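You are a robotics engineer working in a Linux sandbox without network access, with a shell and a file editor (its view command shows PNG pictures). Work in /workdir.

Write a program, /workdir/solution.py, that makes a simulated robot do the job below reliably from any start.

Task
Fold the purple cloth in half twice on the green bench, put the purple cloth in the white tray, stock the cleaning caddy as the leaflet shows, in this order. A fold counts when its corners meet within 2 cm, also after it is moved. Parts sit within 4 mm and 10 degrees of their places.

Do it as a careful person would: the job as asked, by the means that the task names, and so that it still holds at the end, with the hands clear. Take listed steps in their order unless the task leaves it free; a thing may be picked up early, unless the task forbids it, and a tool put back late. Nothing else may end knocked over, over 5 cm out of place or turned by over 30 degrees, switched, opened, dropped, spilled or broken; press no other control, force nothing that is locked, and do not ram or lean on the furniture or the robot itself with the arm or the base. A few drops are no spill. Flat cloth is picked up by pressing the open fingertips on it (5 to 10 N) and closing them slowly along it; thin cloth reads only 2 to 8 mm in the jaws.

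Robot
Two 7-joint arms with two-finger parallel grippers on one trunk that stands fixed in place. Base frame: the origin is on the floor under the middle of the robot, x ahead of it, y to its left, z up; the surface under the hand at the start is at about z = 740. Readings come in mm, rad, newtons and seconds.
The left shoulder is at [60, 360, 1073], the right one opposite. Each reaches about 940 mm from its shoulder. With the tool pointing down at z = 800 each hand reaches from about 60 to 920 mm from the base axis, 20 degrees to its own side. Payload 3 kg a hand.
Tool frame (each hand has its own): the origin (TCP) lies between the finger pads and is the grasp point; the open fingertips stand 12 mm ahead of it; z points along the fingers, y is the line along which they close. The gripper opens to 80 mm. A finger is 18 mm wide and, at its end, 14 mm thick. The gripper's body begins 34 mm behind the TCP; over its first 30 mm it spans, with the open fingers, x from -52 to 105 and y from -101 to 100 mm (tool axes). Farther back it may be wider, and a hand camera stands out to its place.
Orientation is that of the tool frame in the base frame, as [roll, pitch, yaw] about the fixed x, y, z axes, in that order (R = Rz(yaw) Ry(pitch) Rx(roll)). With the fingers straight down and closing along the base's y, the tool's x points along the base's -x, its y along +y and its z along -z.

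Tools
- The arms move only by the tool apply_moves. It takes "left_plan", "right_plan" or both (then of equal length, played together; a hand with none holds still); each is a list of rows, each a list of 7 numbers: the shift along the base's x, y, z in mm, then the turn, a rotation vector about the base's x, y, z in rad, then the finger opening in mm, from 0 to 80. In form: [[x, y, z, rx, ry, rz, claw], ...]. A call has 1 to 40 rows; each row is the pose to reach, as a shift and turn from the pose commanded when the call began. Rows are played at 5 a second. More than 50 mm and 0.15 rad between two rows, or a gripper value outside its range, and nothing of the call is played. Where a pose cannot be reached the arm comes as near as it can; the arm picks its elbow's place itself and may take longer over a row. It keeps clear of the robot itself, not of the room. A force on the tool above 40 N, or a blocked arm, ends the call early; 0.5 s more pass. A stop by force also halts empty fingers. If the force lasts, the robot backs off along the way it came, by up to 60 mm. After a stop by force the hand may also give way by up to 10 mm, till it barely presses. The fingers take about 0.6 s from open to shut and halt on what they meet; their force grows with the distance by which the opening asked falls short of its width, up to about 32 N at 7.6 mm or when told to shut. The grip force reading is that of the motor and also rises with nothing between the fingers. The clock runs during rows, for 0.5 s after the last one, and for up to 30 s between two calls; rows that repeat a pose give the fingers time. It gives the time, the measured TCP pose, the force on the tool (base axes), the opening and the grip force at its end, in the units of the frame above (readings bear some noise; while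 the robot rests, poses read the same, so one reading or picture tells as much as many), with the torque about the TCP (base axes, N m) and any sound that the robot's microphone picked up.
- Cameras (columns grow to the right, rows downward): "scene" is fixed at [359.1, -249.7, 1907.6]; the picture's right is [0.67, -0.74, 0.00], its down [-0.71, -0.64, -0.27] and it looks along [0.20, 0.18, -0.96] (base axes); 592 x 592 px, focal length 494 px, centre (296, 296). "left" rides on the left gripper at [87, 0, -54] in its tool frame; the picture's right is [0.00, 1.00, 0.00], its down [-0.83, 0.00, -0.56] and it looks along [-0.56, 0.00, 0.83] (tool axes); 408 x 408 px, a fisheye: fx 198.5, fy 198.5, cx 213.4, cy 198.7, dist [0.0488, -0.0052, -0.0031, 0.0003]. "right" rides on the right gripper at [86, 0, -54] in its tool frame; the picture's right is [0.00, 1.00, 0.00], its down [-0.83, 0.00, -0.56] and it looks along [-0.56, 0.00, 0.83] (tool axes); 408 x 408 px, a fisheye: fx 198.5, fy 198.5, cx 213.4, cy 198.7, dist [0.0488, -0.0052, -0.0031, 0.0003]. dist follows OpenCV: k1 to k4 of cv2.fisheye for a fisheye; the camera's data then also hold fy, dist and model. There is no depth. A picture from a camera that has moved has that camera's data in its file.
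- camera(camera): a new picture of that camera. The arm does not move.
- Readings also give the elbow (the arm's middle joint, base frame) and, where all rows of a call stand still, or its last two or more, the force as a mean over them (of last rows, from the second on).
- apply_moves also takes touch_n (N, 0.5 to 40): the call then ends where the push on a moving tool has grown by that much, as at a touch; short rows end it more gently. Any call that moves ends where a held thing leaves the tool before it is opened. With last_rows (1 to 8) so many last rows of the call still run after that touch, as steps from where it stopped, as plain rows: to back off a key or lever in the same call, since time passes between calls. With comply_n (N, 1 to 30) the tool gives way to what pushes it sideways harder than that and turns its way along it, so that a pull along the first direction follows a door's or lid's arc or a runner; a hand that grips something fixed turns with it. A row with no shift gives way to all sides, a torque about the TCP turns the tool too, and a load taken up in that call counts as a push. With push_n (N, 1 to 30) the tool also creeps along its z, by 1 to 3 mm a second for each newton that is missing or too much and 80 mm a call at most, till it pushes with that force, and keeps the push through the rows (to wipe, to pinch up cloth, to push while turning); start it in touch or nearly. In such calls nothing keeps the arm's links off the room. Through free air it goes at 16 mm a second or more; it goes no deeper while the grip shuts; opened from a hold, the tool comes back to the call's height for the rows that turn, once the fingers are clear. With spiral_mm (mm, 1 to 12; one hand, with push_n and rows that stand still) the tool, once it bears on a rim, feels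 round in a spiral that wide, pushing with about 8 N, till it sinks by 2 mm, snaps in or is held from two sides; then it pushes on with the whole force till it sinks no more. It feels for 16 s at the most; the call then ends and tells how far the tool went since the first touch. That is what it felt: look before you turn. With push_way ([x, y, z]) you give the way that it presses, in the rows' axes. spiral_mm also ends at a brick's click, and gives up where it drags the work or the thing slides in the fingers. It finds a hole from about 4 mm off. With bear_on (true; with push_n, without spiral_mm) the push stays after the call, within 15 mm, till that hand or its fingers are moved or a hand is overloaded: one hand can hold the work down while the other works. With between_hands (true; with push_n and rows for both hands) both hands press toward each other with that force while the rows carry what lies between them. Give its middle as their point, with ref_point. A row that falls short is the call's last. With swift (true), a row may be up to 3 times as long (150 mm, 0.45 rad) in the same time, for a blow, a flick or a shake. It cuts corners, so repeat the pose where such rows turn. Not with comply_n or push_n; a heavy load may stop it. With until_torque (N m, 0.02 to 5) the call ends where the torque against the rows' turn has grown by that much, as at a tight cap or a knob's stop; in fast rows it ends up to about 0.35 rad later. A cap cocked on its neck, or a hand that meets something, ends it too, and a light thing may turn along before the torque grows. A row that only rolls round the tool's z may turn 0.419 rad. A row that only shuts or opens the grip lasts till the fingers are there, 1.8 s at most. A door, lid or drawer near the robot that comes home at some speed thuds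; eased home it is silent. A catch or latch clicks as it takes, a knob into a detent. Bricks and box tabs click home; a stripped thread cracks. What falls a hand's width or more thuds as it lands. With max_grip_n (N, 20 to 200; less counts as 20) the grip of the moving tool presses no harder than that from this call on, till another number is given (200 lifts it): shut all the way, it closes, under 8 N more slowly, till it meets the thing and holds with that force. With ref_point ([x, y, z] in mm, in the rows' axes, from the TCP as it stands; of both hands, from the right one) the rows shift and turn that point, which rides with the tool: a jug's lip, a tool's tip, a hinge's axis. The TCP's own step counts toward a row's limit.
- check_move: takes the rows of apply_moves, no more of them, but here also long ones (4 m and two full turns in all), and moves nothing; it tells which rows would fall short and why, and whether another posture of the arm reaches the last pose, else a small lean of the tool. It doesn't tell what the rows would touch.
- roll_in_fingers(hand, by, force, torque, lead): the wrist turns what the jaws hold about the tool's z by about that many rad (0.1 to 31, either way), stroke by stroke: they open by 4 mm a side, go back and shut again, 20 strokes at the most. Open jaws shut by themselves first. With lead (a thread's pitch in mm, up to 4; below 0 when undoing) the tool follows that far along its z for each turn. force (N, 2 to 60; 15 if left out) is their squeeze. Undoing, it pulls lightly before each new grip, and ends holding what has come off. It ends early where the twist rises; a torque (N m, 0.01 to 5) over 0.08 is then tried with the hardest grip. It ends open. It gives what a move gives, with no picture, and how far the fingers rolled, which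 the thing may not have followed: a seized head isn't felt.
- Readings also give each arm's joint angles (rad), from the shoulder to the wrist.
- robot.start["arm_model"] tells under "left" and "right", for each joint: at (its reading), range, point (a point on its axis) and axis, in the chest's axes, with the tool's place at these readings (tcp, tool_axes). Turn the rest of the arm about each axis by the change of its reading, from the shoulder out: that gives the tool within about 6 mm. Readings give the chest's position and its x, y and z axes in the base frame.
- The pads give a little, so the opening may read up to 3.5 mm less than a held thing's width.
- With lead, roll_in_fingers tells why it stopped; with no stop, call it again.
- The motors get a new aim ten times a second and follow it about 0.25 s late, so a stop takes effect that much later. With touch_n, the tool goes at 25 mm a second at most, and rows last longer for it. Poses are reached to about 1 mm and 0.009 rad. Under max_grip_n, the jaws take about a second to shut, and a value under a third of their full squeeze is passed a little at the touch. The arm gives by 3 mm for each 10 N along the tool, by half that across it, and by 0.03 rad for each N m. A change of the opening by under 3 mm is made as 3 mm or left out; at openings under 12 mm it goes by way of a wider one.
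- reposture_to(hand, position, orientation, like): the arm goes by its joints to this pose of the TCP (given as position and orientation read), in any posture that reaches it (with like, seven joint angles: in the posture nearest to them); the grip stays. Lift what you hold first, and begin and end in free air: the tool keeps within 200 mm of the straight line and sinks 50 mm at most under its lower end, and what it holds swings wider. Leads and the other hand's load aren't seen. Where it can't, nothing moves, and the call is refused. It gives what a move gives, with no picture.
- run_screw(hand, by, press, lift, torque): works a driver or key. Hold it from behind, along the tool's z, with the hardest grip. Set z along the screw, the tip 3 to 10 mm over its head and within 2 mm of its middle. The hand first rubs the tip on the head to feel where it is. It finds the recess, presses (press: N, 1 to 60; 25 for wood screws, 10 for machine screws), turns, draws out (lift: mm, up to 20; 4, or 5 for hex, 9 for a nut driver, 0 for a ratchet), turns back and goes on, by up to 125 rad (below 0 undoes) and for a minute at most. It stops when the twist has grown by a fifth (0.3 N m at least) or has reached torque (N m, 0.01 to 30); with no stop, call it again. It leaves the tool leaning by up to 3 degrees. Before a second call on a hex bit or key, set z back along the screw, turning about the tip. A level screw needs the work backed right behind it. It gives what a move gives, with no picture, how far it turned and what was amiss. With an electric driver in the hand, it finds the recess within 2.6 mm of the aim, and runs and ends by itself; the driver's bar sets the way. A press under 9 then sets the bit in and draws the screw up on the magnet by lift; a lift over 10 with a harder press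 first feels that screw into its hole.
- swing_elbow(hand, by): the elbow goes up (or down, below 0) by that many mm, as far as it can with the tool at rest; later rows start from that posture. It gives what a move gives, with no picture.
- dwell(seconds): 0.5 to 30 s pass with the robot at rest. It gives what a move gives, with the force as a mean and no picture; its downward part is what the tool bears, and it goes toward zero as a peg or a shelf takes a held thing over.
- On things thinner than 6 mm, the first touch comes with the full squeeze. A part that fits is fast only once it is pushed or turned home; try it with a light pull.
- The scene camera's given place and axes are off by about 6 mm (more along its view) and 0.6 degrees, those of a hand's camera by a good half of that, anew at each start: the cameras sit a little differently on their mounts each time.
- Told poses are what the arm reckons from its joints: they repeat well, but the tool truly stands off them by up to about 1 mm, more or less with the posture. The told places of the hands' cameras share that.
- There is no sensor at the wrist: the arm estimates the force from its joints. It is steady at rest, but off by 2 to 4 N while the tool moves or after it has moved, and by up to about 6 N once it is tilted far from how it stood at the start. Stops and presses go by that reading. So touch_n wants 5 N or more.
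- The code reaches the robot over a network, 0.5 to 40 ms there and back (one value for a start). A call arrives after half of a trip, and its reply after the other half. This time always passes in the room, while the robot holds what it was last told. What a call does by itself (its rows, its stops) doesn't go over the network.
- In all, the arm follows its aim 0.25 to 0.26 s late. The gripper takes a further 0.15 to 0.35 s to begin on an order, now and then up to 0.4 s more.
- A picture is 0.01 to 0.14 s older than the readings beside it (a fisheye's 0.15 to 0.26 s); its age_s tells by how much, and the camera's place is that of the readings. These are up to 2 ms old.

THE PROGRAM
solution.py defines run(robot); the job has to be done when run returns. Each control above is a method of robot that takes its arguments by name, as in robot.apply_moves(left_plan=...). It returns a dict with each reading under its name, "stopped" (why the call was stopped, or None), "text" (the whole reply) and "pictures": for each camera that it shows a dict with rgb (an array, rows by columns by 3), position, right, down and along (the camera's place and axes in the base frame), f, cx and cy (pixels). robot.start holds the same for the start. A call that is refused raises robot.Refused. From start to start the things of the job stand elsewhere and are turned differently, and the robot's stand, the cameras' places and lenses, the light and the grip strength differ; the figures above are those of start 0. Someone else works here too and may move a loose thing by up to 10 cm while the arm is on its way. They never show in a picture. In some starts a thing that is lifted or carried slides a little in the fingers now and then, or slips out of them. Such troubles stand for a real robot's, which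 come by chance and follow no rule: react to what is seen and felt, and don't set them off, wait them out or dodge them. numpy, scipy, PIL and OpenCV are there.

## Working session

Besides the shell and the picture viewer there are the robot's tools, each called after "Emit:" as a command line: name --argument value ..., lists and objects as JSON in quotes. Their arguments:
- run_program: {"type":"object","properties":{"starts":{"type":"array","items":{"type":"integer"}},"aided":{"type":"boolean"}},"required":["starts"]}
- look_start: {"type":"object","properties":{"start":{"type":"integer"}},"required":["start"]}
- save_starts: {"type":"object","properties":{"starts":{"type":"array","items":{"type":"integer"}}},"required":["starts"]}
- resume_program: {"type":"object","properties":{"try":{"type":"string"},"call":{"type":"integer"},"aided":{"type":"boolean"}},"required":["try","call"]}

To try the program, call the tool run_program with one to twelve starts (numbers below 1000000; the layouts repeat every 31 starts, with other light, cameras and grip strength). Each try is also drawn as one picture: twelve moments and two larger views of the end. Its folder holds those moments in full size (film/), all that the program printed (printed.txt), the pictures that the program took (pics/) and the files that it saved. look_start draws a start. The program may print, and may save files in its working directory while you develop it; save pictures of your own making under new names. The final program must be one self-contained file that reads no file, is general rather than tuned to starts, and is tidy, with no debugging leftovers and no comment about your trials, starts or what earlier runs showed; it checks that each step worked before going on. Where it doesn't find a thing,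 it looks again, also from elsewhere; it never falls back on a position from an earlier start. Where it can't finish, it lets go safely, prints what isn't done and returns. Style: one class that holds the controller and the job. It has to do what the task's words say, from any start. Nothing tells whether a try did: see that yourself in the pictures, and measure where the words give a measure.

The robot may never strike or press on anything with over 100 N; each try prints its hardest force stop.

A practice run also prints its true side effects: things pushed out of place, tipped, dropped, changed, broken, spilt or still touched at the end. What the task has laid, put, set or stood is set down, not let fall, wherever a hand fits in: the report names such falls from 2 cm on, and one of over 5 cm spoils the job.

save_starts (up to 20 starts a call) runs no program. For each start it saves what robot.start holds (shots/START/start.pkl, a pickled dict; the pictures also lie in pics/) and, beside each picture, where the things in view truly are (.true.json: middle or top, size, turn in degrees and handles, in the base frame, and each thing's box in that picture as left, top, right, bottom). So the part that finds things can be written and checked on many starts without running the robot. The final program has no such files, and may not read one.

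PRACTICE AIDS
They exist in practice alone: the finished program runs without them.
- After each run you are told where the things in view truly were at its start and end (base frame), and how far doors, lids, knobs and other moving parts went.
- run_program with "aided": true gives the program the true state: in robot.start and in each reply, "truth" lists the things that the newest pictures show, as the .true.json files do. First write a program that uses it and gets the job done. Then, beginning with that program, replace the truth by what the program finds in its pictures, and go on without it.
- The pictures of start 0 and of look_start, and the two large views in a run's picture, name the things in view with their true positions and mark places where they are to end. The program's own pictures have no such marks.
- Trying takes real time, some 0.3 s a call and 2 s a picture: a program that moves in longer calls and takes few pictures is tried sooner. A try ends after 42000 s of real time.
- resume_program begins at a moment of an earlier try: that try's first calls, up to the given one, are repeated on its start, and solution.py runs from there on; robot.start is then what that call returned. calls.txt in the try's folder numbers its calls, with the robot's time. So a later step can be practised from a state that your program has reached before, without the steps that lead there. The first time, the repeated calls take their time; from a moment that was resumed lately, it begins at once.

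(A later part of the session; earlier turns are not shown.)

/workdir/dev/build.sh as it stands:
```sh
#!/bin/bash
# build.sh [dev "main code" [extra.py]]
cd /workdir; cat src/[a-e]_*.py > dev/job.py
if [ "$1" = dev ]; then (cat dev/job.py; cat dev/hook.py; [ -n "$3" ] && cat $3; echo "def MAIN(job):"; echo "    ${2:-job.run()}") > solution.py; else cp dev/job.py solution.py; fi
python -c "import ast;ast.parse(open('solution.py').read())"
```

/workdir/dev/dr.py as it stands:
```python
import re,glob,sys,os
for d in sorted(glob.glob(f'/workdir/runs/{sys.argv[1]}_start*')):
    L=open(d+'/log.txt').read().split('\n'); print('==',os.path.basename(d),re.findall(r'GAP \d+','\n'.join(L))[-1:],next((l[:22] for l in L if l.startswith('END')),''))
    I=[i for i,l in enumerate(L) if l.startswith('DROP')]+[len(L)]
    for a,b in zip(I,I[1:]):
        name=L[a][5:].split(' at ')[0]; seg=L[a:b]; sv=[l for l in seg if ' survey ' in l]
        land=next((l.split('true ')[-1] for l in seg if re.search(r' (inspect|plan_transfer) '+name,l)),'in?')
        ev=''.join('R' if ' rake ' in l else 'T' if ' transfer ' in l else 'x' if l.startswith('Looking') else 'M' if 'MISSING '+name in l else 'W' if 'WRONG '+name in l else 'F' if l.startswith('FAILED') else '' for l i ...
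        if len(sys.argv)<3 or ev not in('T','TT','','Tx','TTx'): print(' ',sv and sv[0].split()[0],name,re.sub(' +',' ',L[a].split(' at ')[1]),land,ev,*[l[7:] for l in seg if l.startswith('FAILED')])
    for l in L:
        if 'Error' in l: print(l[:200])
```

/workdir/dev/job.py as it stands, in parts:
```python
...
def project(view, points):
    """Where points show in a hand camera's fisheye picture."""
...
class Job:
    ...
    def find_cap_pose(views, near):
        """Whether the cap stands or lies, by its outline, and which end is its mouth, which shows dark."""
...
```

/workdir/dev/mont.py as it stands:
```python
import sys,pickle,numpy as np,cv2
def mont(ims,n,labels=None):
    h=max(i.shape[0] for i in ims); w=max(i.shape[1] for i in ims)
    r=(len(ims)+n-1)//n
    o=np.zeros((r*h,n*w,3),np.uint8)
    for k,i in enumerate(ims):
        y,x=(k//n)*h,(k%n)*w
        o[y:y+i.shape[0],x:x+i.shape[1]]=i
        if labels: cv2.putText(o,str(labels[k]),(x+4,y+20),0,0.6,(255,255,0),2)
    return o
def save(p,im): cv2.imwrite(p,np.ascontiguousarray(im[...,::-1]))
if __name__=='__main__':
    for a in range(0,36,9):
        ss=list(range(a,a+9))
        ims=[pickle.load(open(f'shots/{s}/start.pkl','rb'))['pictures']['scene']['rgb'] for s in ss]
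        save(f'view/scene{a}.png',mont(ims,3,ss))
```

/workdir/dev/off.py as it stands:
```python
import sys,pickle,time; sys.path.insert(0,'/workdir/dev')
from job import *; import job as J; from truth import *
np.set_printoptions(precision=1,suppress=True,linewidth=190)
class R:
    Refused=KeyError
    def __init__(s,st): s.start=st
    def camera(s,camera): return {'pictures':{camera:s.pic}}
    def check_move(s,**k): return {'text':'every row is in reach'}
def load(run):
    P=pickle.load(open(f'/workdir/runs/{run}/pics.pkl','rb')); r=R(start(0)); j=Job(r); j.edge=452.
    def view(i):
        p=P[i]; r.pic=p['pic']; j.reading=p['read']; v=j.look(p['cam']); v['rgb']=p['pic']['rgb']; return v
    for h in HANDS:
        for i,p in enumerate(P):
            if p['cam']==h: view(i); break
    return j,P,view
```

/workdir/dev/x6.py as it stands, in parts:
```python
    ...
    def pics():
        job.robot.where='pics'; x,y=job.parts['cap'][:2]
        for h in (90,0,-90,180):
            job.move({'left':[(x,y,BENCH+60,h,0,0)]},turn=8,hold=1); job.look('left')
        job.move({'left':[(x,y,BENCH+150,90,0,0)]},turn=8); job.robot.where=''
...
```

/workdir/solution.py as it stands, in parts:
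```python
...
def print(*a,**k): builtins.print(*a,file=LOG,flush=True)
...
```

Emit:
run_program --starts '[11,29,6,3,17,20]' --aided true

```text
start 11: the program ran to its end; ended at 1530 s after 1065 calls; force stops 0; side effects: none; picture: runs/073_start11/film.png
truly, at the start (base frame, mm): purple cloth middle [682.0, -113.0, 741.0], its own corners [[472.0, 28.0, 741.0], [539.0, -321.0, 741.0], [889.0, -250.0, 741.0], [824.0, 90.0, 741.0]], 100% lying open; green bench top [797.0, 283.0, 740.0], turned -90.0 degrees; tray top [710.0, -454.0, 744.0], turned -90.0 degrees; teal mister middle [857.0, 351.0, 794.0], turned -15.0 degrees; red dust blower middle [684.0, 366.0, 799.0], turned -172.0 degrees; yellow lens brush middle [776.0, 346.0, 792.0], turned -84.0 degrees; blue swab tube middle [723.0, 139.0, 781.0], turned 155.0 degrees; orange squeegee middle [777.0, 239.0, 771.0], turned -95.0 degrees; white mister cap middle [804.0, 181.0, 753.0], turned 14.0 degrees; brass thumb nut middle [547.0, 658.0, 753.0], turned -90.0 degrees; brass thumb nut middle [547.0, 578.0, 753.0], turned -90.0 degrees; brass thumb nut middle [599.0, 618.0, 753.0], turned -90.0 degrees; white tray middle [710.0, -454.0, 755.0], turned -90.0 degrees; brass thumb nut middle [599.0, 538.0, 753.0], turned -90.0 degrees; clamp rest middle [652.0, 598.0, 746.0], turned -90.0 degrees; red frame middle [637.0, 833.0, 756.0], turned 180.0 degrees
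truly, at the end (base frame, mm): purple cloth middle [695.0, -450.0, 748.0], its own corners [[605.0, -376.0, 750.0], [605.0, -372.0, 745.0], [601.0, -377.0, 747.0], [605.0, -373.0, 748.0]], 26% lying open; green bench top [797.0, 283.0, 740.0], turned -90.0 degrees; tray top [710.0, -454.0, 744.0], turned -90.0 degrees; teal mister middle [548.0, 373.0, 802.0], turned -150.0 degrees; red dust blower middle [548.0, 320.0, 807.0], turned -169.0 degrees; yellow lens brush middle [548.0, 275.0, 800.0], turned -25.0 degrees; blue swab tube middle [548.0, 234.0, 789.0], turned -119.0 degrees; orange squeegee middle [548.0, 192.0, 779.0], turned -90.0 degrees; white mister cap middle [548.0, 373.0, 849.0], turned 71.0 degrees; cleaning caddy middle [548.0, 287.0, 757.0], turned -90.0 degrees; leaflet middle [1004.0, 226.0, 873.0], turned -91.0 degrees; white tray middle [710.0, -454.0, 755.0], turned -90.0 degrees

start 29: the program ran to its end; ended at 418 s after 212 calls; force stops 0; side effects: sc mister on the floor; picture: runs/073_start29/film.png
truly, at the start (base frame, mm): purple cloth middle [676.0, -104.0, 741.0], its own corners [[485.0, 61.0, 741.0], [509.0, -293.0, 741.0], [865.0, -264.0, 741.0], [841.0, 81.0, 741.0]], 100% lying open; green bench top [797.0, 233.0, 740.0], turned -90.0 degrees; tray top [727.0, -497.0, 744.0], turned -96.0 degrees; teal mister middle [780.0, 172.0, 794.0], turned -4.0 degrees; red dust blower middle [698.0, 312.0, 799.0], turned -141.0 degrees; yellow lens brush middle [730.0, 240.0, 792.0], turned -128.0 degrees; blue swab tube middle [693.0, 193.0, 781.0], turned 106.0 degrees; orange squeegee middle [646.0, 119.0, 771.0], turned -80.0 degrees; white mister cap middle [691.0, 400.0, 753.0], turned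 94.0 degrees; cleaning caddy middle [547.0, 238.0, 757.0], turned -90.0 degrees; brass thumb nut middle [599.0, 488.0, 753.0], turned -90.0 degrees; white tray middle [727.0, -497.0, 755.0], turned -96.0 degrees; leaflet middle [982.0, 263.0, 873.0], turned -85.0 degrees; brass thumb nut middle [547.0, 528.0, 753.0], turned -90.0 degrees
truly, at the end (base frame, mm): purple cloth middle [718.0, -495.0, 748.0], its own corners [[636.0, -410.0, 751.0], [635.0, -409.0, 745.0], [628.0, -420.0, 747.0], [635.0, -409.0, 747.0]], 25% lying open; green bench top [797.0, 233.0, 740.0], turned -90.0 degrees; tray top [727.0, -497.0, 744.0], turned -96.0 degrees; teal mister middle [157.0, 214.0, 16.0], turned 75.0 degrees; red dust blower middle [698.0, 312.0, 799.0], turned -141.0 degrees; yellow lens brush middle [730.0, 240.0, 792.0], turned -128.0 degrees; blue swab tube middle [693.0, 193.0, 781.0], turned 106.0 degrees; orange squeegee middle [646.0, 119.0, 771.0], turned -80.0 degrees; white mister cap middle [691.0, 400.0, 753.0], turned 94.0 degrees; brass thumb nut middle [599.0, 488.0, 753.0], turned -90.0 degrees; brass thumb nut middle [599.0, 568.0, 753.0], turned -90.0 degrees; brass thumb nut middle [547.0, 528.0, 753.0], turned -90.0 degrees; clamp rest middle [652.0, 548.0, 746.0], turned -90.0 degrees; clear press plate middle [707.0, 548.0, 770.0], turned -90.0 degrees; brass thumb nut middle [547.0, 608.0, 753.0], turned -90.0 degrees; purple glue tube middle [772.0, 713.0, 829.0], turned 0.0 degrees

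start 6: the program ran to its end; ended at 1378 s after 904 calls; force stops 0; side effects: none; picture: runs/073_start6/film.png
truly, at the start (base frame, mm): purple cloth middle [683.0, -42.0, 741.0], its own corners [[471.0, 96.0, 741.0], [543.0, -252.0, 741.0], [892.0, -175.0, 741.0], [822.0, 163.0, 741.0]], 100% lying open; green bench top [797.0, 333.0, 740.0], turned -90.0 degrees; tray top [632.0, -418.0, 744.0], turned -98.0 degrees; teal mister middle [759.0, 406.0, 794.0], turned -27.0 degrees; red dust blower middle [770.0, 322.0, 799.0], turned -155.0 degrees; yellow lens brush middle [653.0, 414.0, 792.0], turned -124.0 degrees; blue swab tube middle [691.0, 282.0, 781.0], turned -85.0 degrees; orange squeegee middle [672.0, 233.0, 771.0], turned -64.0 degrees; white mister cap middle [741.0, 236.0, 753.0], turned -97.0 degrees; brass thumb nut middle [547.0, 708.0, 753.0], turned -90.0 degrees; brass thumb nut middle [547.0, 628.0, 753.0], turned -90.0 degrees; brass thumb nut middle [599.0, 668.0, 753.0], turned -90.0 degrees; brass thumb nut middle [599.0, 588.0, 753.0], turned -90.0 degrees; white tray middle [632.0, -418.0, 755.0], turned -98.0 degrees
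truly, at the end (base frame, mm): purple cloth middle [620.0, -417.0, 748.0], its own corners [[547.0, -323.0, 750.0], [546.0, -323.0, 745.0], [543.0, -327.0, 746.0], [543.0, -325.0, 748.0]], 26% lying open; green bench top [797.0, 333.0, 740.0], turned -90.0 degrees; tray top [632.0, -418.0, 744.0], turned -98.0 degrees; teal mister middle [546.0, 426.0, 802.0], turned -120.0 degrees; red dust blower middle [546.0, 372.0, 807.0], turned -164.0 degrees; yellow lens brush middle [545.0, 327.0, 800.0], turned -17.0 degrees; blue swab tube middle [546.0, 288.0, 789.0], turned -90.0 degrees; orange squeegee middle [546.0, 244.0, 779.0], turned -90.0 degrees; white mister cap middle [546.0, 426.0, 849.0], turned -21.0 degrees; cleaning caddy middle [546.0, 339.0, 757.0], turned -90.0 degrees; leaflet middle [995.0, 351.0, 873.0], turned -92.0 degrees; white tray middle [632.0, -418.0, 755.0], turned -98.0 degrees

start 3: the program ran to its end; ended at 1532 s after 1071 calls; force stops 0; side effects: none; picture: runs/073_start3/film.png
truly, at the start (base frame, mm): purple cloth middle [707.0, -37.0, 741.0], its own corners [[501.0, 110.0, 741.0], [558.0, -240.0, 741.0], [910.0, -180.0, 741.0], [855.0, 162.0, 741.0]], 100% lying open; green bench top [797.0, 333.0, 740.0], turned -90.0 degrees; tray top [715.0, -407.0, 744.0], turned -95.0 degrees; teal mister middle [766.0, 326.0, 794.0], turned 3.0 degrees; red dust blower middle [738.0, 485.0, 799.0], turned 119.0 degrees; yellow lens brush middle [784.0, 264.0, 792.0], turned -76.0 degrees; blue swab tube middle [721.0, 352.0, 781.0], turned 5.0 degrees; orange squeegee middle [656.0, 240.0, 771.0], turned -82.0 degrees; white mister cap middle [806.0, 519.0, 753.0], turned 105.0 degrees; cleaning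 caddy middle [547.0, 338.0, 757.0], turned -90.0 degrees; brass thumb nut middle [599.0, 588.0, 753.0], turned -90.0 degrees; white tray middle [715.0, -407.0, 755.0], turned -95.0 degrees; brass thumb nut middle [547.0, 628.0, 753.0], turned -90.0 degrees
truly, at the end (base frame, mm): purple cloth middle [703.0, -405.0, 748.0], its own corners [[624.0, -317.0, 750.0], [623.0, -318.0, 745.0], [621.0, -319.0, 746.0], [622.0, -318.0, 748.0]], 25% lying open; green bench top [797.0, 333.0, 740.0], turned -90.0 degrees; tray top [715.0, -407.0, 744.0], turned -95.0 degrees; teal mister middle [547.0, 423.0, 802.0], turned -60.0 degrees; red dust blower middle [547.0, 370.0, 807.0], turned 117.0 degrees; yellow lens brush middle [553.0, 325.0, 782.0], turned -111.0 degrees; blue swab tube middle [547.0, 284.0, 789.0], turned -80.0 degrees; orange squeegee middle [546.0, 243.0, 779.0], turned -90.0 degrees; white mister cap middle [547.0, 423.0, 849.0], turned 13.0 degrees; cleaning caddy middle [547.0, 337.0, 757.0], turned -90.0 degrees; leaflet middle [1003.0, 294.0, 873.0], turned -89.0 degrees; white tray middle [715.0, -407.0, 755.0], turned -95.0 degrees

start 17: the program ran to its end; ended at 832 s after 503 calls; force stops 0; side effects: none; picture: runs/073_start17/film.png
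truly, at the start (base frame, mm): purple cloth middle [674.0, -35.0, 741.0], its own corners [[456.0, 93.0, 741.0], [544.0, -251.0, 741.0], [889.0, -159.0, 741.0], [803.0, 176.0, 741.0]], 100% lying open; green bench top [797.0, 333.0, 740.0], turned -90.0 degrees; tray top [590.0, -407.0, 744.0], turned -91.0 degrees; teal mister middle [586.0, 502.0, 794.0], turned 174.0 degrees; red dust blower middle [784.0, 439.0, 799.0], turned -56.0 degrees; yellow lens brush middle [688.0, 238.0, 792.0], turned -83.0 degrees; blue swab tube middle [821.0, 250.0, 781.0], turned -6.0 degrees; orange squeegee middle [639.0, 383.0, 771.0], turned -82.0 degrees; white mister cap middle [632.0, 309.0, 753.0], turned -87.0 degrees; cleaning caddy middle [547.0, 338.0, 757.0], turned -90.0 degrees; brass thumb nut middle [599.0, 588.0, 753.0], turned -90.0 degrees; brass thumb nut middle [547.0, 628.0, 753.0], turned -90.0 degrees; white tray middle [590.0, -407.0, 755.0], turned -91.0 degrees; brass thumb nut middle [599.0, 668.0, 753.0], turned -90.0 degrees; clamp rest middle [652.0, 648.0, 746.0], turned -90.0 degrees; clear press plate middle [707.0, 648.0, 770.0], turned -90.0 degrees
truly, at the end (base frame, mm): purple cloth middle [575.0, -410.0, 748.0], its own corners [[495.0, -324.0, 749.0], [494.0, -322.0, 745.0], [489.0, -327.0, 747.0], [495.0, -321.0, 748.0]], 26% lying open; green bench top [797.0, 333.0, 740.0], turned -90.0 degrees; tray top [590.0, -407.0, 744.0], turned -91.0 degrees; teal mister middle [547.0, 424.0, 802.0], turned 175.0 degrees; red dust blower middle [784.0, 439.0, 799.0], turned -56.0 degrees; yellow lens brush middle [596.0, 69.0, 793.0], turned -84.0 degrees; blue swab tube middle [821.0, 250.0, 781.0], turned -6.0 degrees; orange squeegee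 middle [640.0, 383.0, 771.0], turned -83.0 degrees; white mister cap middle [512.0, -86.0, 753.0], turned -89.0 degrees; brass thumb nut middle [599.0, 588.0, 753.0], turned -90.0 degrees; brass thumb nut middle [599.0, 668.0, 753.0], turned -90.0 degrees; brass thumb nut middle [547.0, 628.0, 753.0], turned -90.0 degrees; clamp rest middle [652.0, 648.0, 746.0], turned -90.0 degrees; clear press plate middle [707.0, 648.0, 770.0], turned -90.0 degrees; brass thumb nut middle [547.0, 708.0, 753.0], turned -90.0 degrees; purple glue tube middle [772.0, 813.0, 829.0], turned 0.0 degrees

start 20: the program ran to its end; ended at 1120 s after 801 calls; force stops 0; side effects: none; picture: runs/073_start20/film.png
truly, at the start (base frame, mm): purple cloth middle [675.0, 50.0, 741.0], its own corners [[480.0, 211.0, 741.0], [512.0, -142.0, 741.0], [867.0, -106.0, 741.0], [836.0, 238.0, 741.0]], 100% lying open; green bench top [797.0, 383.0, 740.0], turned -90.0 degrees; tray top [663.0, -347.0, 744.0], turned -87.0 degrees; teal mister middle [670.0, 481.0, 794.0], turned 55.0 degrees; red dust blower middle [767.0, 355.0, 799.0], turned 166.0 degrees; yellow lens brush middle [749.0, 420.0, 792.0], turned -100.0 degrees; blue swab tube middle [757.0, 459.0, 781.0], turned -94.0 degrees; orange squeegee middle [678.0, 305.0, 771.0], turned -31.0 degrees; white mister cap middle [866.0, 294.0, 753.0], turned 105.0 degrees; cleaning caddy middle [547.0, 388.0, 757.0], turned -90.0 degrees; brass thumb nut middle [599.0, 638.0, 753.0], turned -90.0 degrees; white tray middle [663.0, -347.0, 755.0], turned -87.0 degrees; brass thumb nut middle [547.0, 678.0, 753.0], turned -90.0 degrees; brass thumb nut middle [599.0, 718.0, 753.0], turned -90.0 degrees
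truly, at the end (base frame, mm): purple cloth middle [650.0, -349.0, 748.0], its own corners [[560.0, -274.0, 751.0], [557.0, -273.0, 745.0], [556.0, -275.0, 746.0], [557.0, -272.0, 747.0]], 26% lying open; green bench top [797.0, 383.0, 740.0], turned -90.0 degrees; tray top [663.0, -347.0, 744.0], turned -87.0 degrees; teal mister middle [548.0, 473.0, 802.0], turned 55.0 degrees; red dust blower middle [548.0, 421.0, 807.0], turned -160.0 degrees; yellow lens brush middle [548.0, 375.0, 800.0], turned -139.0 degrees; blue swab tube middle [548.0, 335.0, 789.0], turned -128.0 degrees; orange squeegee middle [548.0, 293.0, 779.0], turned 90.0 degrees; white mister cap middle [548.0, 473.0, 849.0], turned 104.0 degrees; cleaning caddy middle [548.0, 388.0, 757.0], turned -90.0 degrees; leaflet middle [1029.0, 297.0, 873.0], turned -89.0 degrees; white tray middle [663.0, -347.0, 755.0], turned -87.0 degrees
```

```bash
cd /workdir; python dev/dr.py 073; grep -E "^(FAILED|Not done|The folded|END)" runs/073_start3/log.txt runs/073_start17/log.txt | cut -c1-420
```

```text
== 073_start11 ['GAP 7'] END t1530 real 1546 {'
  #237 mister [ 22.4 -91.3 860. ] ([711, 241, 757], -17.0, 90) TxxTTTT
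  #507 cap [ 22.8 50.2 877.1] ([693, 418, 753], -131.0, 180) WTT
  #625 blower [136.1 78.5 880. ] ([671, 361, 799], -172.0, 0) T
  #686 brush [182.8 47.2 840. ] ([673, 334, 749], -90.0, 89) TxTTT
  #876 swab tube [ 177.9 -146.3 840. ] ([707, 172, 752], -151.0, 89) TTT
  #1003 squeegee [ 63.8 -112.2 816.2] ([629, 181, 771], -99.0, 0) TT
== 073_start17 ['GAP 9'] END t832 real 1059 {'m
  #157 mister [ 40.2 165.3 860. ] ([582, 490, 794], 174.0, 0) T
  #223 cap [ 28.8 48. 883.7] ([683, 261, 753], 119.0, 89) WTWTWTWTWTWTMMMMF cap the cap can't be found ([512, -86, 753], -89.0, 90) [546.8 337.6]
== 073_start20 ['GAP 7'] END t1120 real 1224 {'
  #148 mister [123.3 92.5 860. ] ([665, 480, 794], 55.0, 0) T
  #216 cap [ 99.7 -21.1 882.8] ([640, 372, 753], 104.0, 0) T
  #301 blower [176.5 -21.3 880. ] ([660, 382, 764], 166.0, 78) TTT
  #431 brush [156.9 -10.9 840. ] ([705, 381, 793], -133.0, 0) T
  #492 swab tube [106. 11.4 880. ] ([733, 565, 752], 48.0, 89) xxTxTTT
  #734 squeegee [ 41.9 -126.8 820.8] ([663, 238, 746], 139.0, 90) xTT
== 073_start29 ['GAP 13'] END t418 real 703 {'mi
  #155 mister [ 11.9 68.3 900. ] in? MMMMF mister the mister can't be found ([157, 214, 16], 75.0, 90) [547.4 237.3]
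== 073_start3 ['GAP 5'] END t1532 real 1609 {'
  #148 mister [ 66. 57.1 900. ] ([678, 373, 757], 70.0, 90) xTTT
  #285 cap [108.2 190.8 860. ] ([656, 528, 857], 105.0, 0) WTWxWxWxWTWTWxWxWxWxWxWxWxT
  #752 blower [ 3.5 -15.9 880. ] ([550, 323, 833], 118.0, 0) T
  #815 brush [ 23.7 -16.2 846.6] in? WTWTWTW
  #973 swab tube [ 52.2 -156.2 840.4] ([598, 179, 781], -79.0, 0) T
  #1037 squeegee [108.6 -93. 820. ] ([654, 238, 771], -85.0, 0) T
== 073_start6 ['GAP 7'] END t1378 real 1495 {'
  #148 mister [ 40.2 58.7 860. ] ([662, 378, 757], -107.0, 90) TxTTT
  #344 cap [ 63.8 25.9 870.4] ([609, 526, 753], -35.0, 90) WTWTWTWTT
  #544 blower [ 66.9 18.4 880. ] ([614, 356, 799], -161.0, 0) T
  #608 brush [ 115.2 -184. 860. ] ([631, 209, 749], -152.0, 89) xTT
  #734 swab tube [ 73.2 -51.9 860. ] ([618, 282, 781], -85.0, 0) xxT
  #869 squeegee [ 97.3 -128.7 803.8] ([646, 213, 771], -32.0, 0) T
runs/073_start3/log.txt:The folded
runs/073_start3/log.txt:END t1532 real 1609 {'mister': ([547, 423, 802], -60.0, 0), 'cap': ([547, 423, 849], 13.0, 0), 'blower': ([547, 370, 807], 117.0, 0), 'brush': ([553, 325, 782], -111.0, 92), 'swab tube': ([547, 284, 789], -80.0, 0), 'squeegee': ([546, 243, 779], -90.0, 0), 'caddy': ([547, 337, 757], -90.0, 0), 'cloth': ('[[624 -317 750] [623 -318 745] [621 -319 746] [622 -318 748]]', 760.0, 0.25, 'GAP 5'), 'tr
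runs/073_start17/log.txt:FAILED cap the cap can't be found ([512, -86, 753], -89.0, 90) [546.8 337.6]
runs/073_start17/log.txt:END t832 real 1059 {'mister': ([547, 424, 802], 175.0, 0), 'cap': ([512, -86, 753], -89.0, 90), 'blower': ([784, 439, 799], -56.0, 0), 'brush': ([596, 69, 793], -84.0, 0), 'swab tube': ([821, 250, 781], -6.0, 0), 'squeegee': ([640, 383, 771], -83.0, 0), 'caddy': ([547, 338, 757], -90.0, 0), 'cloth': ('[[495 -324 749] [494 -322 745] [489 -327 747] [495 -321 748]]', 763.0, 0.26, 'GAP 9'), 'tray
```

View /workdir/runs/073_start3/film.png

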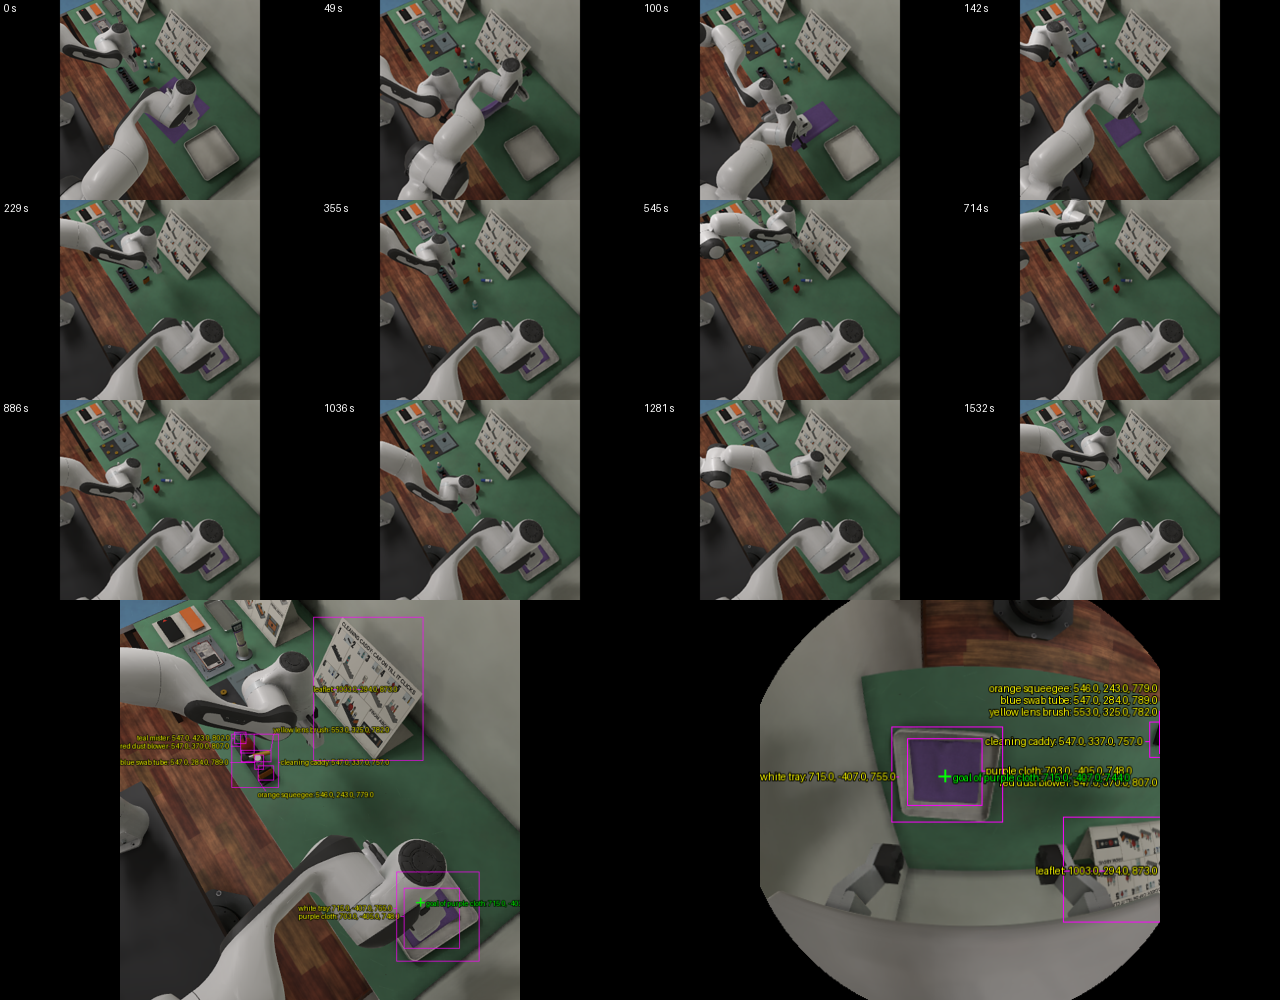

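```bash
cd /workdir; bash dev/build.sh; grep -c DROP solution.py; awk '/^DROP brush/{f=1} /^DROP swab/{f=0} f' runs/073_start3/log.txt | sed -E 's/caddy err [^|]*back [0-9/.]* clutter [0-9]*//; s/ +/ /g' | grep -vE "plan_transfer.*None| take | held_foot" | cut -c1-210 | head -24; cd dev; python - <<'E'
import pickle
P=pickle.load(open('/workdir/runs/073_start3/pics.pkl','rb')); print([(p['call'],p['where']) for p in P if 815<p['call']<850 or p['call']>1055])
E
```

```text
0
DROP brush at [ 23.7 -16.2 846.6]
Looking again, as dropped.
#815 t1234 survey stocked 4 | WRONG brush [89.8 0. 0. ] err [-6.9 -0.3 18. ] true ([554, 325, 782], -111.0, 92) | swab tube [319.1 90. 0. ] err [-0.7 0.5 -0.6] true ([781, 161, 752], 49.0, 89)
#821 t1240 inspect swab tube None | true ([781, 161, 752], 49.0, 89)
 #836 t1260 ['stopped in row 10 (left hand): TOUCH'] ('l', [749.4, 127.4, 754.3], [-0.2, -0.2, 0.3], 22.6)
#839 t1265 transfer swab tube None | true ([758, 152, 752], -25.0, 89)
#850 t1277 survey stocked 4 | WRONG brush [89.8 0. 0. ] err [-7.1 0.4 18. ] true ([554, 325, 782], -111.0, 92) | swab tube [247.8 90. 0. ] err [-1.7 1.3 -0.6] true ([758, 152, 752], -25.0, 89)
#856 t1284 inspect swab tube None | true ([758, 152, 752], -25.0, 89)
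 check would fall short: row 3 (row 3: the arm is stretched; short by 5.0 mm and 0.07 rad; another posture of the arm reaches t
 check would fall short: row 3 (row 3: the arm is stretched; short by 5.0 mm and 0.07 rad; another posture of the arm reaches t
 check would fall short: row 3 (row 3: the arm is stretched; short by 5.0 mm and 0.07 rad; another posture of the arm reaches t
 check would fall short: row 3 (row 3: the arm is stretched; short by 5.0 mm and 0.07 rad; another posture of the arm reaches t
 check would fall short: row 3 (row 3: the arm is stretched; short by 5.0 mm and 0.07 rad; another posture of the arm reaches t
 check would fall short: row 3 (row 3: the arm is stretched; short by 5.0 mm and 0.07 rad; another posture of the arm reaches t
 check would fall short: row 3 (row 3: the arm is stretched; short by 5.0 mm and 0.07 rad; another posture of the arm reaches t
 check would fall short: row 3 (row 3: the arm is stretched; short by 5.0 mm and 0.07 rad; another posture of the arm reaches t
 check would fall short: row 3 (row 3: the arm is stretched; short by 5.0 mm and 0.07 rad; another posture of the arm reaches t
 check would fall short: row 3 (row 3: the arm is stretched; short by 5.0 mm and 0.07 rad; another posture of the arm reaches t
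 check would fall short: row 3 (row 3: the arm is stretched; short by 5.0 mm and 0.07 rad; another posture of the arm reaches t
 check would fall short: row 3 (row 3: the arm is stretched; short by 5.0 mm and 0.07 rad; another posture of the arm reaches t
 check would fall short: row 3 (row 3: the arm is stretched; short by 5.0 mm and 0.07 rad; another posture of the arm reaches t
 check would fall short: row 3 (row 3: the arm is stretched; short by 5.0 mm and 0.07 rad; another posture of the arm reaches t
 check would fall short: row 3 (row 3: the arm is stretched; short by 5.0 mm and 0.07 rad; another posture of the arm reaches t
 check would fall short: row 3 (row 3: the arm is stretched; short by 5.0 mm and 0.07 rad; another posture of the arm reaches t
[(817, 'inspect:swab tube'), (819, 'inspect:swab tube'), (821, 'inspect:swab tube'), (826, 'take:swab tube'), (842, 'survey'), (844, 'survey'), (846, 'survey'), (848, 'survey'), (1063, 'survey'), (1065, 'survey'), (1067, 'survey'), (1069, 'survey'), (1071, 'survey')]
```

```bash
cd /workdir; for s in 17 3; do echo == $s; awk '/^DROP cap/{f=1} /^DROP blower/{f=0} f' runs/073_start$s/log.txt | sed -E 's/caddy err [^|]*back [0-9/.]* clutter [0-9]*//; s/ +/ /g' | grep -vE "plan_transfer.*None| take | held_foot| survey | transfer |inspect" | cut -c1-200 | head -22; done
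```

```text
== 17
DROP cap at [ 28.8 48. 883.7]
Looking again, as dropped.
 #244 t394 ['stopped in row 10 (left hand): TOUCH'] ('l', [596.7, 67.8, 812.4], [0.1, 2.3, 0.8], 14.2)
 #277 t443 ['stopped in row 10 (left hand): TOUCH'] ('l', [746.0, 147.1, 770.6], [0.7, 3.2, 3.8], 24.1)
 #311 t498 ['stopped in row 10 (left hand): TOUCH'] ('l', [521.3, 132.2, 757.4], [2.1, 0.6, 1.1], 24.8)
 #346 t547 ['stopped in row 9 (left hand): TOUCH'] ('l', [596.1, -67.9, 754.5], [0.4, 2.9, 1.5], 24.4)
 #385 t609 ['stopped in row 9 (left hand): TOUCH'] ('l', [596.0, -82.7, 770.9], [2.3, 1.9, 2.8], 24.1)
 #424 t671 ['stopped in row 10 (left hand): TOUCH'] ('l', [520.8, -81.3, 757.6], [1.0, 2.6, 1.8], 25.1)
FAILED cap the cap can't be found ([512, -86, 753], -89.0, 90) [546.8 337.6]
END t832 real 1059 {'mister': ([547, 424, 802], 175.0, 0), 'cap': ([512, -86, 753], -89.0, 90), 'blower': ([784, 439, 799], -56.0, 0), 'brush': ([596, 69, 793], -84.0, 0), 'swab tube': ([821, 250, 781
== 3
DROP cap at [108.2 190.8 860. ]
Looking again, as dropped.
 #305 t490 ['stopped in row 11 (left hand): TOUCH'] ('l', [674.0, 130.9, 837.4], [0.3, 1.1, 1.5], 6.6)
Looking again, as the cap isn't where it was.
 MOVED #359 take:cap red dust blower [738. 485. 799.] -> [673. 131. 799.] 0
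 #360 t565 ['stopped in row 2 (left hand): the held thing left the tool'] ('l', [739.9, 520.9, 780.9], [-2.0, 1.9, 0.7], 0.0)
Looking again, as a move ended early: stopped in row 2 (left hand): the held thing left the tool; the commanded pose is now the measured one.
Looking again, as the cap isn't where it was.
 #418 t654 ['stopped in row 9 (left hand): TOUCH'] ('l', [748.5, 447.8, 757.7], [-0.3, 0.0, 3.5], 24.6)
 #450 t701 ['left hand out of reach, approached as far as the arm can: row 2 (row 2: joint 6 at its end (1 is at the shoulder); short by 6.0 mm'] ('l', [523.0, 131.5, 812.6], [-0.7, 0.7, 3.3], 24.6)
 #451 t702 ['left hand out of reach, approached as far as the arm can: row 3 (row 3: joint 6 at its end (1 is at the shoulder); short by 4.0 mm'] ('l', [523.7, 132.4, 810.3], [-1.2, -0.6, 2.2], 24.6)
Looking again, as the cap isn't where it was.
Looking again, as the cap isn't where it was.
Looking again, as the cap isn't where it was.
 #568 t882 ['stopped in row 6 (left hand): the held thing left the tool'] ('l', [491.8, 130.3, 789.3], [0.1, 1.0, 1.5], 0.0)
Looking again, as a move ended early: stopped in row 6 (left hand): the held thing left the tool; the commanded pose is now the measured one.
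Looking again, as the cap isn't where it was.
Looking again, as the cap isn't where it was.
 #648 t1004 ['stopped in row 15 (left hand): the held thing left the tool'] ('l', [522.8, 126.2, 796.7], [-0.9, -0.8, 1.9], 0.0)
Looking again, as a move ended early: stopped in row 15 (left hand): the held thing left the tool; the commanded pose is now the measured one.
 #654 t1014 ['left hand out of reach, approached as far as the arm can: row 3 (row 3: joint 5, 6 at its end (1 is at the shoulder); short by 40.'] ('l', [540.7, 204.7, 916.7], [-3.8, -2.0, 2.8], 79.6)
 #655 t1015 ['left hand out of reach, approached as far as the arm can: row 1 (row 1: joint 5, 6 at its end (1 is at the shoulder); short by 14.'] ('l', [540.6, 204.8, 920.1], [-2.1, -1.2, 2.3], 79.6)
```

Emit:
run_program --starts '[102,105,108,112]'

```text
start 102: the program ran to its end; ended at 536 s after 342 calls; force stops 0; side effects: none; picture: runs/074_start102/film.png
truly, at the start (base frame, mm): purple cloth middle [688.0, 10.0, 741.0], its own corners [[489.0, 166.0, 741.0], [530.0, -187.0, 741.0], [884.0, -141.0, 741.0], [845.0, 202.0, 741.0]], 100% lying open; green bench top [797.0, 383.0, 740.0], turned -90.0 degrees; tray top [680.0, -341.0, 744.0], turned -99.0 degrees; teal mister middle [665.0, 468.0, 794.0], turned -164.0 degrees; red dust blower middle [785.0, 436.0, 799.0], turned -85.0 degrees; yellow lens brush middle [667.0, 301.0, 792.0], turned -79.0 degrees; blue swab tube middle [796.0, 361.0, 781.0], turned -37.0 degrees; orange squeegee middle [729.0, 346.0, 771.0], turned -63.0 degrees; white mister cap middle [710.0, 281.0, 753.0], turned -109.0 degrees; cleaning caddy middle [547.0, 388.0, 757.0], turned -90.0 degrees; brass thumb nut middle [599.0, 638.0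, 753.0], turned -90.0 degrees
truly, at the end (base frame, mm): purple cloth middle [669.0, -339.0, 750.0], its own corners [[596.0, -246.0, 750.0], [596.0, -246.0, 745.0], [593.0, -248.0, 746.0], [594.0, -245.0, 747.0]], 25% lying open; green bench top [797.0, 383.0, 740.0], turned -90.0 degrees; tray top [680.0, -341.0, 744.0], turned -99.0 degrees; teal mister middle [546.0, 473.0, 802.0], turned -165.0 degrees; red dust blower middle [546.0, 420.0, 807.0], turned -86.0 degrees; yellow lens brush middle [545.0, 375.0, 800.0], turned -78.0 degrees; blue swab tube middle [545.0, 334.0, 789.0], turned -28.0 degrees; orange squeegee middle [546.0, 293.0, 779.0], turned 90.0 degrees; white mister cap middle [546.0, 473.0, 849.0], turned -109.0 degrees; cleaning caddy middle [546.0, 387.0, 757.0], turned -90.0 degrees; leaflet middle [1016.0, 352.0, 873.0], turned -86.0 degrees; white tray middle [680.0, -341.0, 755.0], turned -99.0 degrees
The folded cloth lies in the tray and the caddy is stocked.

start 105: the program ran to its end; ended at 537 s after 346 calls; force stops 0; side effects: none; picture: runs/074_start105/film.png
truly, at the start (base frame, mm): purple cloth middle [692.0, 29.0, 741.0], its own corners [[483.0, 171.0, 741.0], [548.0, -178.0, 741.0], [898.0, -108.0, 741.0], [834.0, 232.0, 741.0]], 100% lying open; green bench top [797.0, 383.0, 740.0], turned -90.0 degrees; tray top [665.0, -377.0, 744.0], turned -91.0 degrees; teal mister middle [660.0, 520.0, 794.0], turned -148.0 degrees; red dust blower middle [771.0, 395.0, 799.0], turned 85.0 degrees; yellow lens brush middle [693.0, 313.0, 792.0], turned -95.0 degrees; blue swab tube middle [828.0, 284.0, 781.0], turned 176.0 degrees; orange squeegee middle [666.0, 261.0, 771.0], turned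 -92.0 degrees; white mister cap middle [817.0, 474.0, 753.0], turned 41.0 degrees; brass thumb nut middle [547.0, 678.0, 753.0], turned -90.0 degrees; brass thumb nut middle [547.0, 758.0, 753.0], turned -90.0 degrees; white tray middle [665.0, -377.0, 755.0], turned -91.0 degrees; brass thumb nut middle [599.0, 718.0, 753.0], turned -90.0 degrees; brass thumb nut middle [599.0, 638.0, 753.0], turned -90.0 degrees; clamp rest middle [652.0, 698.0, 746.0], turned -90.0 degrees
truly, at the end (base frame, mm): purple cloth middle [657.0, -378.0, 749.0], its own corners [[570.0, -297.0, 750.0], [570.0, -298.0, 745.0], [565.0, -305.0, 747.0], [568.0, -298.0, 747.0]], 25% lying open; green bench top [797.0, 383.0, 740.0], turned -90.0 degrees; tray top [665.0, -377.0, 744.0], turned -91.0 degrees; teal mister middle [547.0, 473.0, 802.0], turned -149.0 degrees; red dust blower middle [547.0, 420.0, 807.0], turned 84.0 degrees; yellow lens brush middle [547.0, 375.0, 800.0], turned -94.0 degrees; blue swab tube middle [548.0, 334.0, 789.0], turned -140.0 degrees; orange squeegee middle [548.0, 292.0, 779.0], turned -90.0 degrees; white mister cap middle [547.0, 473.0, 849.0], turned 40.0 degrees; cleaning caddy middle [547.0, 387.0, 757.0], turned -90.0 degrees; leaflet middle [988.0, 431.0, 873.0], turned -97.0 degrees; white tray middle [665.0, -377.0, 755.0], turned -91.0 degrees
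The folded cloth lies in the tray and the caddy is stocked.

start 108: the program ran to its end; ended at 592 s after 372 calls; force stops 0; side effects: none; picture: runs/074_start108/film.png
truly, at the start (base frame, mm): purple cloth middle [692.0, 3.0, 741.0], its own corners [[476.0, 135.0, 741.0], [558.0, -211.0, 741.0], [904.0, -125.0, 741.0], [825.0, 212.0, 741.0]], 100% lying open; green bench top [797.0, 383.0, 740.0], turned -90.0 degrees; tray top [702.0, -368.0, 744.0], turned -110.0 degrees; teal mister middle [667.0, 511.0, 794.0], turned -32.0 degrees; red dust blower middle [843.0, 373.0, 799.0], turned 33.0 degrees; yellow lens brush middle [672.0, 378.0, 792.0], turned -122.0 degrees; blue swab tube middle [726.0, 270.0, 781.0], turned 94.0 degrees; orange squeegee middle [625.0, 341.0, 771.0], turned -86.0 degrees; white mister cap middle [662.0, 244.0, 753.0], turned -158.0 degrees; cleaning caddy middle [547.0, 388.0, 757.0], turned -90.0 degrees; white tray middle [702.0, -368.0, 755.0], turned -110.0 degrees
truly, at the end (base frame, mm): purple cloth middle [689.0, -364.0, 747.0], its own corners [[638.0, -258.0, 750.0], [638.0, -257.0, 745.0], [635.0, -257.0, 746.0], [635.0, -256.0, 748.0]], 26% lying open; green bench top [797.0, 383.0, 740.0], turned -90.0 degrees; tray top [702.0, -368.0, 744.0], turned -110.0 degrees; teal mister middle [547.0, 474.0, 802.0], turned -32.0 degrees; red dust blower middle [546.0, 422.0, 807.0], turned 34.0 degrees; yellow lens brush middle [547.0, 375.0, 800.0], turned -122.0 degrees; blue swab tube middle [548.0, 336.0, 789.0], turned 95.0 degrees; orange squeegee middle [548.0, 294.0, 779.0], turned 90.0 degrees; white mister cap middle [547.0, 474.0, 849.0], turned -158.0 degrees; cleaning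 caddy middle [547.0, 388.0, 757.0], turned -90.0 degrees; leaflet middle [1005.0, 330.0, 873.0], turned -89.0 degrees; white tray middle [702.0, -368.0, 755.0], turned -110.0 degrees
The folded cloth lies in the tray and the caddy is stocked.

start 112: the program ran to its end; ended at 547 s after 342 calls; force stops 0; side effects: none; picture: runs/074_start112/film.png
truly, at the start (base frame, mm): purple cloth middle [684.0, -97.0, 741.0], its own corners [[480.0, 53.0, 741.0], [532.0, -299.0, 741.0], [885.0, -242.0, 741.0], [834.0, 100.0, 741.0]], 100% lying open; green bench top [797.0, 233.0, 740.0], turned -90.0 degrees; tray top [651.0, -532.0, 744.0], turned -85.0 degrees; teal mister middle [759.0, 180.0, 794.0], turned 66.0 degrees; red dust blower middle [851.0, 388.0, 799.0], turned 125.0 degrees; yellow lens brush middle [789.0, 281.0, 792.0], turned -106.0 degrees; blue swab tube middle [704.0, 423.0, 781.0], turned -33.0 degrees; orange squeegee middle [666.0, 142.0, 771.0], turned -90.0 degrees; white mister cap middle [738.0, 378.0, 753.0], turned -88.0 degrees; cleaning caddy middle [547.0, 238.0, 757.0], turned -90.0 degrees; brass thumb nut middle [599.0, 488.0, 753.0], turned -90.0 degrees; brass thumb nut middle [547.0, 528.0, 753.0], turned -90.0 degrees; clamp rest middle [652.0, 548.0, 746.0], turned -90.0 degrees; brass thumb nut middle [599.0, 568.0, 753.0], turned -90.0 degrees; clear press plate middle [707.0, 548.0, 770.0], turned -90.0 degrees; white tray middle [651.0, -532.0, 755.0], turned -85.0 degrees
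truly, at the end (base frame, mm): purple cloth middle [639.0, -533.0, 747.0], its own corners [[547.0, -455.0, 750.0], [546.0, -458.0, 745.0], [543.0, -462.0, 746.0], [544.0, -458.0, 748.0]], 26% lying open; green bench top [797.0, 233.0, 740.0], turned -90.0 degrees; tray top [651.0, -532.0, 744.0], turned -85.0 degrees; teal mister middle [548.0, 324.0, 802.0], turned 65.0 degrees; red dust blower middle [546.0, 272.0, 807.0], turned 126.0 degrees; yellow lens brush middle [547.0, 225.0, 800.0], turned -105.0 degrees; blue swab tube middle [547.0, 185.0, 789.0], turned -33.0 degrees; orange squeegee middle [548.0, 143.0, 779.0], turned -90.0 degrees; white mister cap middle [548.0, 324.0, 849.0], turned -88.0 degrees; cleaning caddy middle [547.0, 238.0, 757.0], turned -90.0 degrees; leaflet middle [1026.0, 141.0, 873.0], turned -90.0 degrees; white tray middle [651.0, -532.0, 755.0], turned -85.0 degrees
The folded cloth lies in the tray and the caddy is stocked.
```

```bash
cd /workdir; cp solution.py dev/good_074.py; for s in 17 6 3; do echo == $s; awk '/^DROP cap/{f=1} /^DROP blower/{f=0} f' runs/073_start$s/log.txt | sed -E 's/ +/ /g; s/carry z \[[^]]*\]//; s/ t[0-9]+ / /; s/plan_transfer //' | grep -E "cap take|transfer cap|Looking again, as the" | cut -c1-150 | head -26; done
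```

```text
== 17
#265 cap take [692. 265.3 745.4 -62.6 0. -22. ] put [752. 153.5 761.4 -45. 0. 45. ]  | true ([683, 261, 753], 119.0, 89)
#280 transfer cap None | true ([740, 136, 753], -165.0, 180)
#298 cap take [736.2 130.4 747.2 150. 0. 35. ] put [527.4 132.5 746.8 90. 0. -32. ]  | true ([740, 136, 753], -165.0, 180)
#314 transfer cap None | true ([514, 131, 753], 90.0, 90)
#332 cap take [527.7 131.6 742. 88.6 0. 0. ] put [596. -67.4 742. -25. 0. 0. ]  | true ([514, 131, 753], 90.0, 90)
#349 transfer cap None | true ([602, -55, 753], -23.0, 90)
#371 cap take [605.7 -45.9 745.4 -22.5 0. -22. ] put [602. -76.4 761.4 -45. 0. 45. ]  | true ([602, -55, 753], -23.0, 90)
#388 transfer cap None | true ([595, -84, 756], -2.0, 156)
#410 cap take [581.7 -92.4 747.2 112.5 0. 35. ] put [527.4 -81.9 746.8 90. 0. -32. ]  | true ([595, -84, 756], -2.0, 156)
#427 transfer cap None | true ([512, -86, 753], -89.0, 90)
== 6
#351 cap take [608.3 524.2 742. -34. 0. 0. ] put [613. -4.2 742. 105. 0. 0. ]  | true ([609, 526, 753], -35.0, 90)
#366 transfer cap None | true ([612, -4, 753], 105.0, 90)
#384 cap take [620.6 -2.6 745.4 -75.6 0. -22. ] put [604.5 26.9 761.4 -45. 0. 45. ]  | true ([612, -4, 753], 105.0, 90)
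#401 transfer cap None | true ([592, 11, 753], 169.0, 180)
#419 cap take [584.6 11.1 747.2 82.5 0. 35. ] put [529.9 131.6 746.8 90. 0. -32. ]  | true ([592, 11, 753], 169.0, 180)
#435 transfer cap None | true ([515, 138, 753], -92.0, 90)
#453 cap take [522.8 136.4 745.4 87.2 0. 22. ] put [532. 96. 761.4 90. 0. -45. ]  | true ([515, 138, 753], -92.0, 90)
#468 transfer cap None | true ([507, 97, 753], -21.0, 0)
#486 cap take [505.5 95.9 755. 90. 0. 0. ] put [546.2 422.8 851. 90. 0. 0. ]  | true ([507, 97, 753], -21.0, 0)
#506 transfer cap None | true ([546, 424, 849], -21.0, 0)
== 3
#326 cap take [745.5 527.3 748.6 -30. 0. 47. ] put [745.6 444.2 745.1 -45. 0. -20. ]  | true ([656, 528, 857], 105.0, 0)
Looking again, as the cap isn't where it was.
#349 cap take [737.6 527.7 748.6 22.5 0. 47. ] put [751.4 444.3 745.1 45. 0. -20. ]  | true ([656, 528, 857], 105.0, 0)
#382 cap take [745.1 526.2 748.6 -30. 0. 47. ] put [745.6 443.6 745.1 -45. 0. -20. ]  | true ([740, 520, 753], 101.0, 180)
Looking again, as the cap isn't where it was.
#405 cap take [737. 527.1 748.6 22.5 0. 47. ] put [751.4 444.2 745.1 45. 0. -20. ]  | true ([740, 520, 753], 101.0, 180)
#421 transfer cap None | true ([743, 455, 753], 44.0, 90)
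#439 cap take [749.8 449.2 745.4 44.4 0. 22. ] put [532. 132.2 761.4 90. 0. -45. ]  | true ([743, 455, 753], 44.0, 90)
#454 transfer cap None | true ([466, 130, 755], 163.0, 174)
#476 cap take [479.9 135.5 748.6 -52.5 0. 47. ] put [670.6 -10.9 745.1 -45. 0. -20. ]  | true ([466, 130, 755], 163.0, 174)
Looking again, as the cap isn't where it was.
#503 cap take [481.6 133.9 748.6 -67.5 0. 47. ] put [670.6 -11. 745.1 -45. 0. -20. ]  | true ([466, 130, 755], 163.0, 174)
Looking again, as the cap isn't where it was.
#530 cap take [481.9 131.3 748.6 -82.5 0. 47. ] put [670.6 -10.8 745.1 -45. 0. -20. ]  | true ([466, 130, 755], 163.0, 174)
Looking again, as the cap isn't where it was.
#557 cap take [466.9 129.4 747.2 97.5 0. 35. ] put [529.9 132.2 746.8 90. 0. -32. ]  | true ([466, 130, 755], 163.0, 174)
#590 cap take [489.2 132.7 748.6 -60. 0. 47. ] put [598.5 17.6 745.1 0. 0. -20. ]  | true ([473, 130, 779], 164.0, 179)
Looking again, as the cap isn't where it was.
#613 cap take [489.8 131.1 748.6 -75. 0. 47. ] put [670.6 -11.2 745.1 -45. 0. -20. ]  | true ([473, 130, 779], 164.0, 179)
Looking again, as the cap isn't where it was.
#636 cap take [475.1 127. 747.2 105. 0. 35. ] put [529.9 126.8 746.8 90. 0. -32. ]  | true ([473, 130, 779], 164.0, 179)
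#673 cap take [477.8 124.2 755. 90. 0. 0. ] put [546.9 423.3 851. 90. 0. 0. ]  | true ([477, 124, 753], 14.0, 0)
#694 transfer cap None | true ([547, 424, 850], 14.0, 0)
```

```bash
cd /workdir/dev; cat > t37.py <<'E'
from off import *
from mont import *
ims=[];names=[]
for a in sys.argv[1:]:
    run,call=a.split(','); j,P,view=load(run); I=[i for i,p in enumerate(P) if p['where']=='inspect:cap' and p['call']<=int(call)][-3:]
    V=[view(i) for i in I]; t=P[I[-1]]['truth']['white mister cap']; c=np.array(t['centre'])
    pose=j.find_cap_pose(V,np.array([*c[:2],767,0,0,0.])); print(a,pose,{k:v for k,v in t.items() if k not in('box','name')})
    for v in V:
        p=project(v,c); top=project(v,pose[:3]); x,y=p.round().astype(int)
        im=cv2.resize(cv2.getRectSubPix(v['rgb'],(60,60),(float(x),float(y))),None,fx=3,fy=3,interpolation=cv2.INTER_CUBIC)
        cv2.circle(im,tuple(((top-[x,y]+30)*3).astype(int).tolist()),3,(255,0,0),-1); ims.append(im); names.append(a[4:])
save('/workdir/view/a.png',mont(ims,6,names))
E
python t37.py 073_start17,265 073_start17,371 073_start6,384 073_start6,453 073_start3,439 073_start17,332
```

```text
073_start17,265 [695.6 267.6 753.   27.6  90.    0. ] {'centre': [683.0, 261.0, 753.0], 'size': [26.0, 26.0, 26.0], 'yaw': 119.0, 'tilt': 89, 'foot_top_z': [734.0, 771.0]}
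073_start17,371 [607.  -41.5 753.   67.7  90.    0. ] {'centre': [602.0, -55.0, 753.0], 'size': [26.0, 26.0, 26.0], 'yaw': -23.0, 'tilt': 90, 'foot_top_z': [735.0, 771.0]}
073_start6,384 [625.3  -2.1 753.   14.1  90.    0. ] {'centre': [612.0, -4.0, 753.0], 'size': [26.0, 26.0, 26.0], 'yaw': 105.0, 'tilt': 90, 'foot_top_z': [737.0, 769.0]}
073_start6,453 [527.7 135.7 753.  357.5  90.    0. ] {'centre': [515.0, 138.0, 753.0], 'size': [26.0, 26.0, 26.0], 'yaw': -92.0, 'tilt': 90, 'foot_top_z': [737.0, 769.0]}
073_start3,439 [753.4 445.2 753.  314.5  90.    0. ] {'centre': [743.0, 455.0, 753.0], 'size': [26.0, 26.0, 26.0], 'yaw': 44.0, 'tilt': 90, 'foot_top_z': [738.0, 768.0]}
073_start17,332 [527.3 131.9 753.  358.4  90.    0. ] {'centre': [514.0, 131.0, 753.0], 'size': [26.0, 26.0, 26.0], 'yaw': 90.0, 'tilt': 90, 'foot_top_z': [735.0, 771.0]}
```

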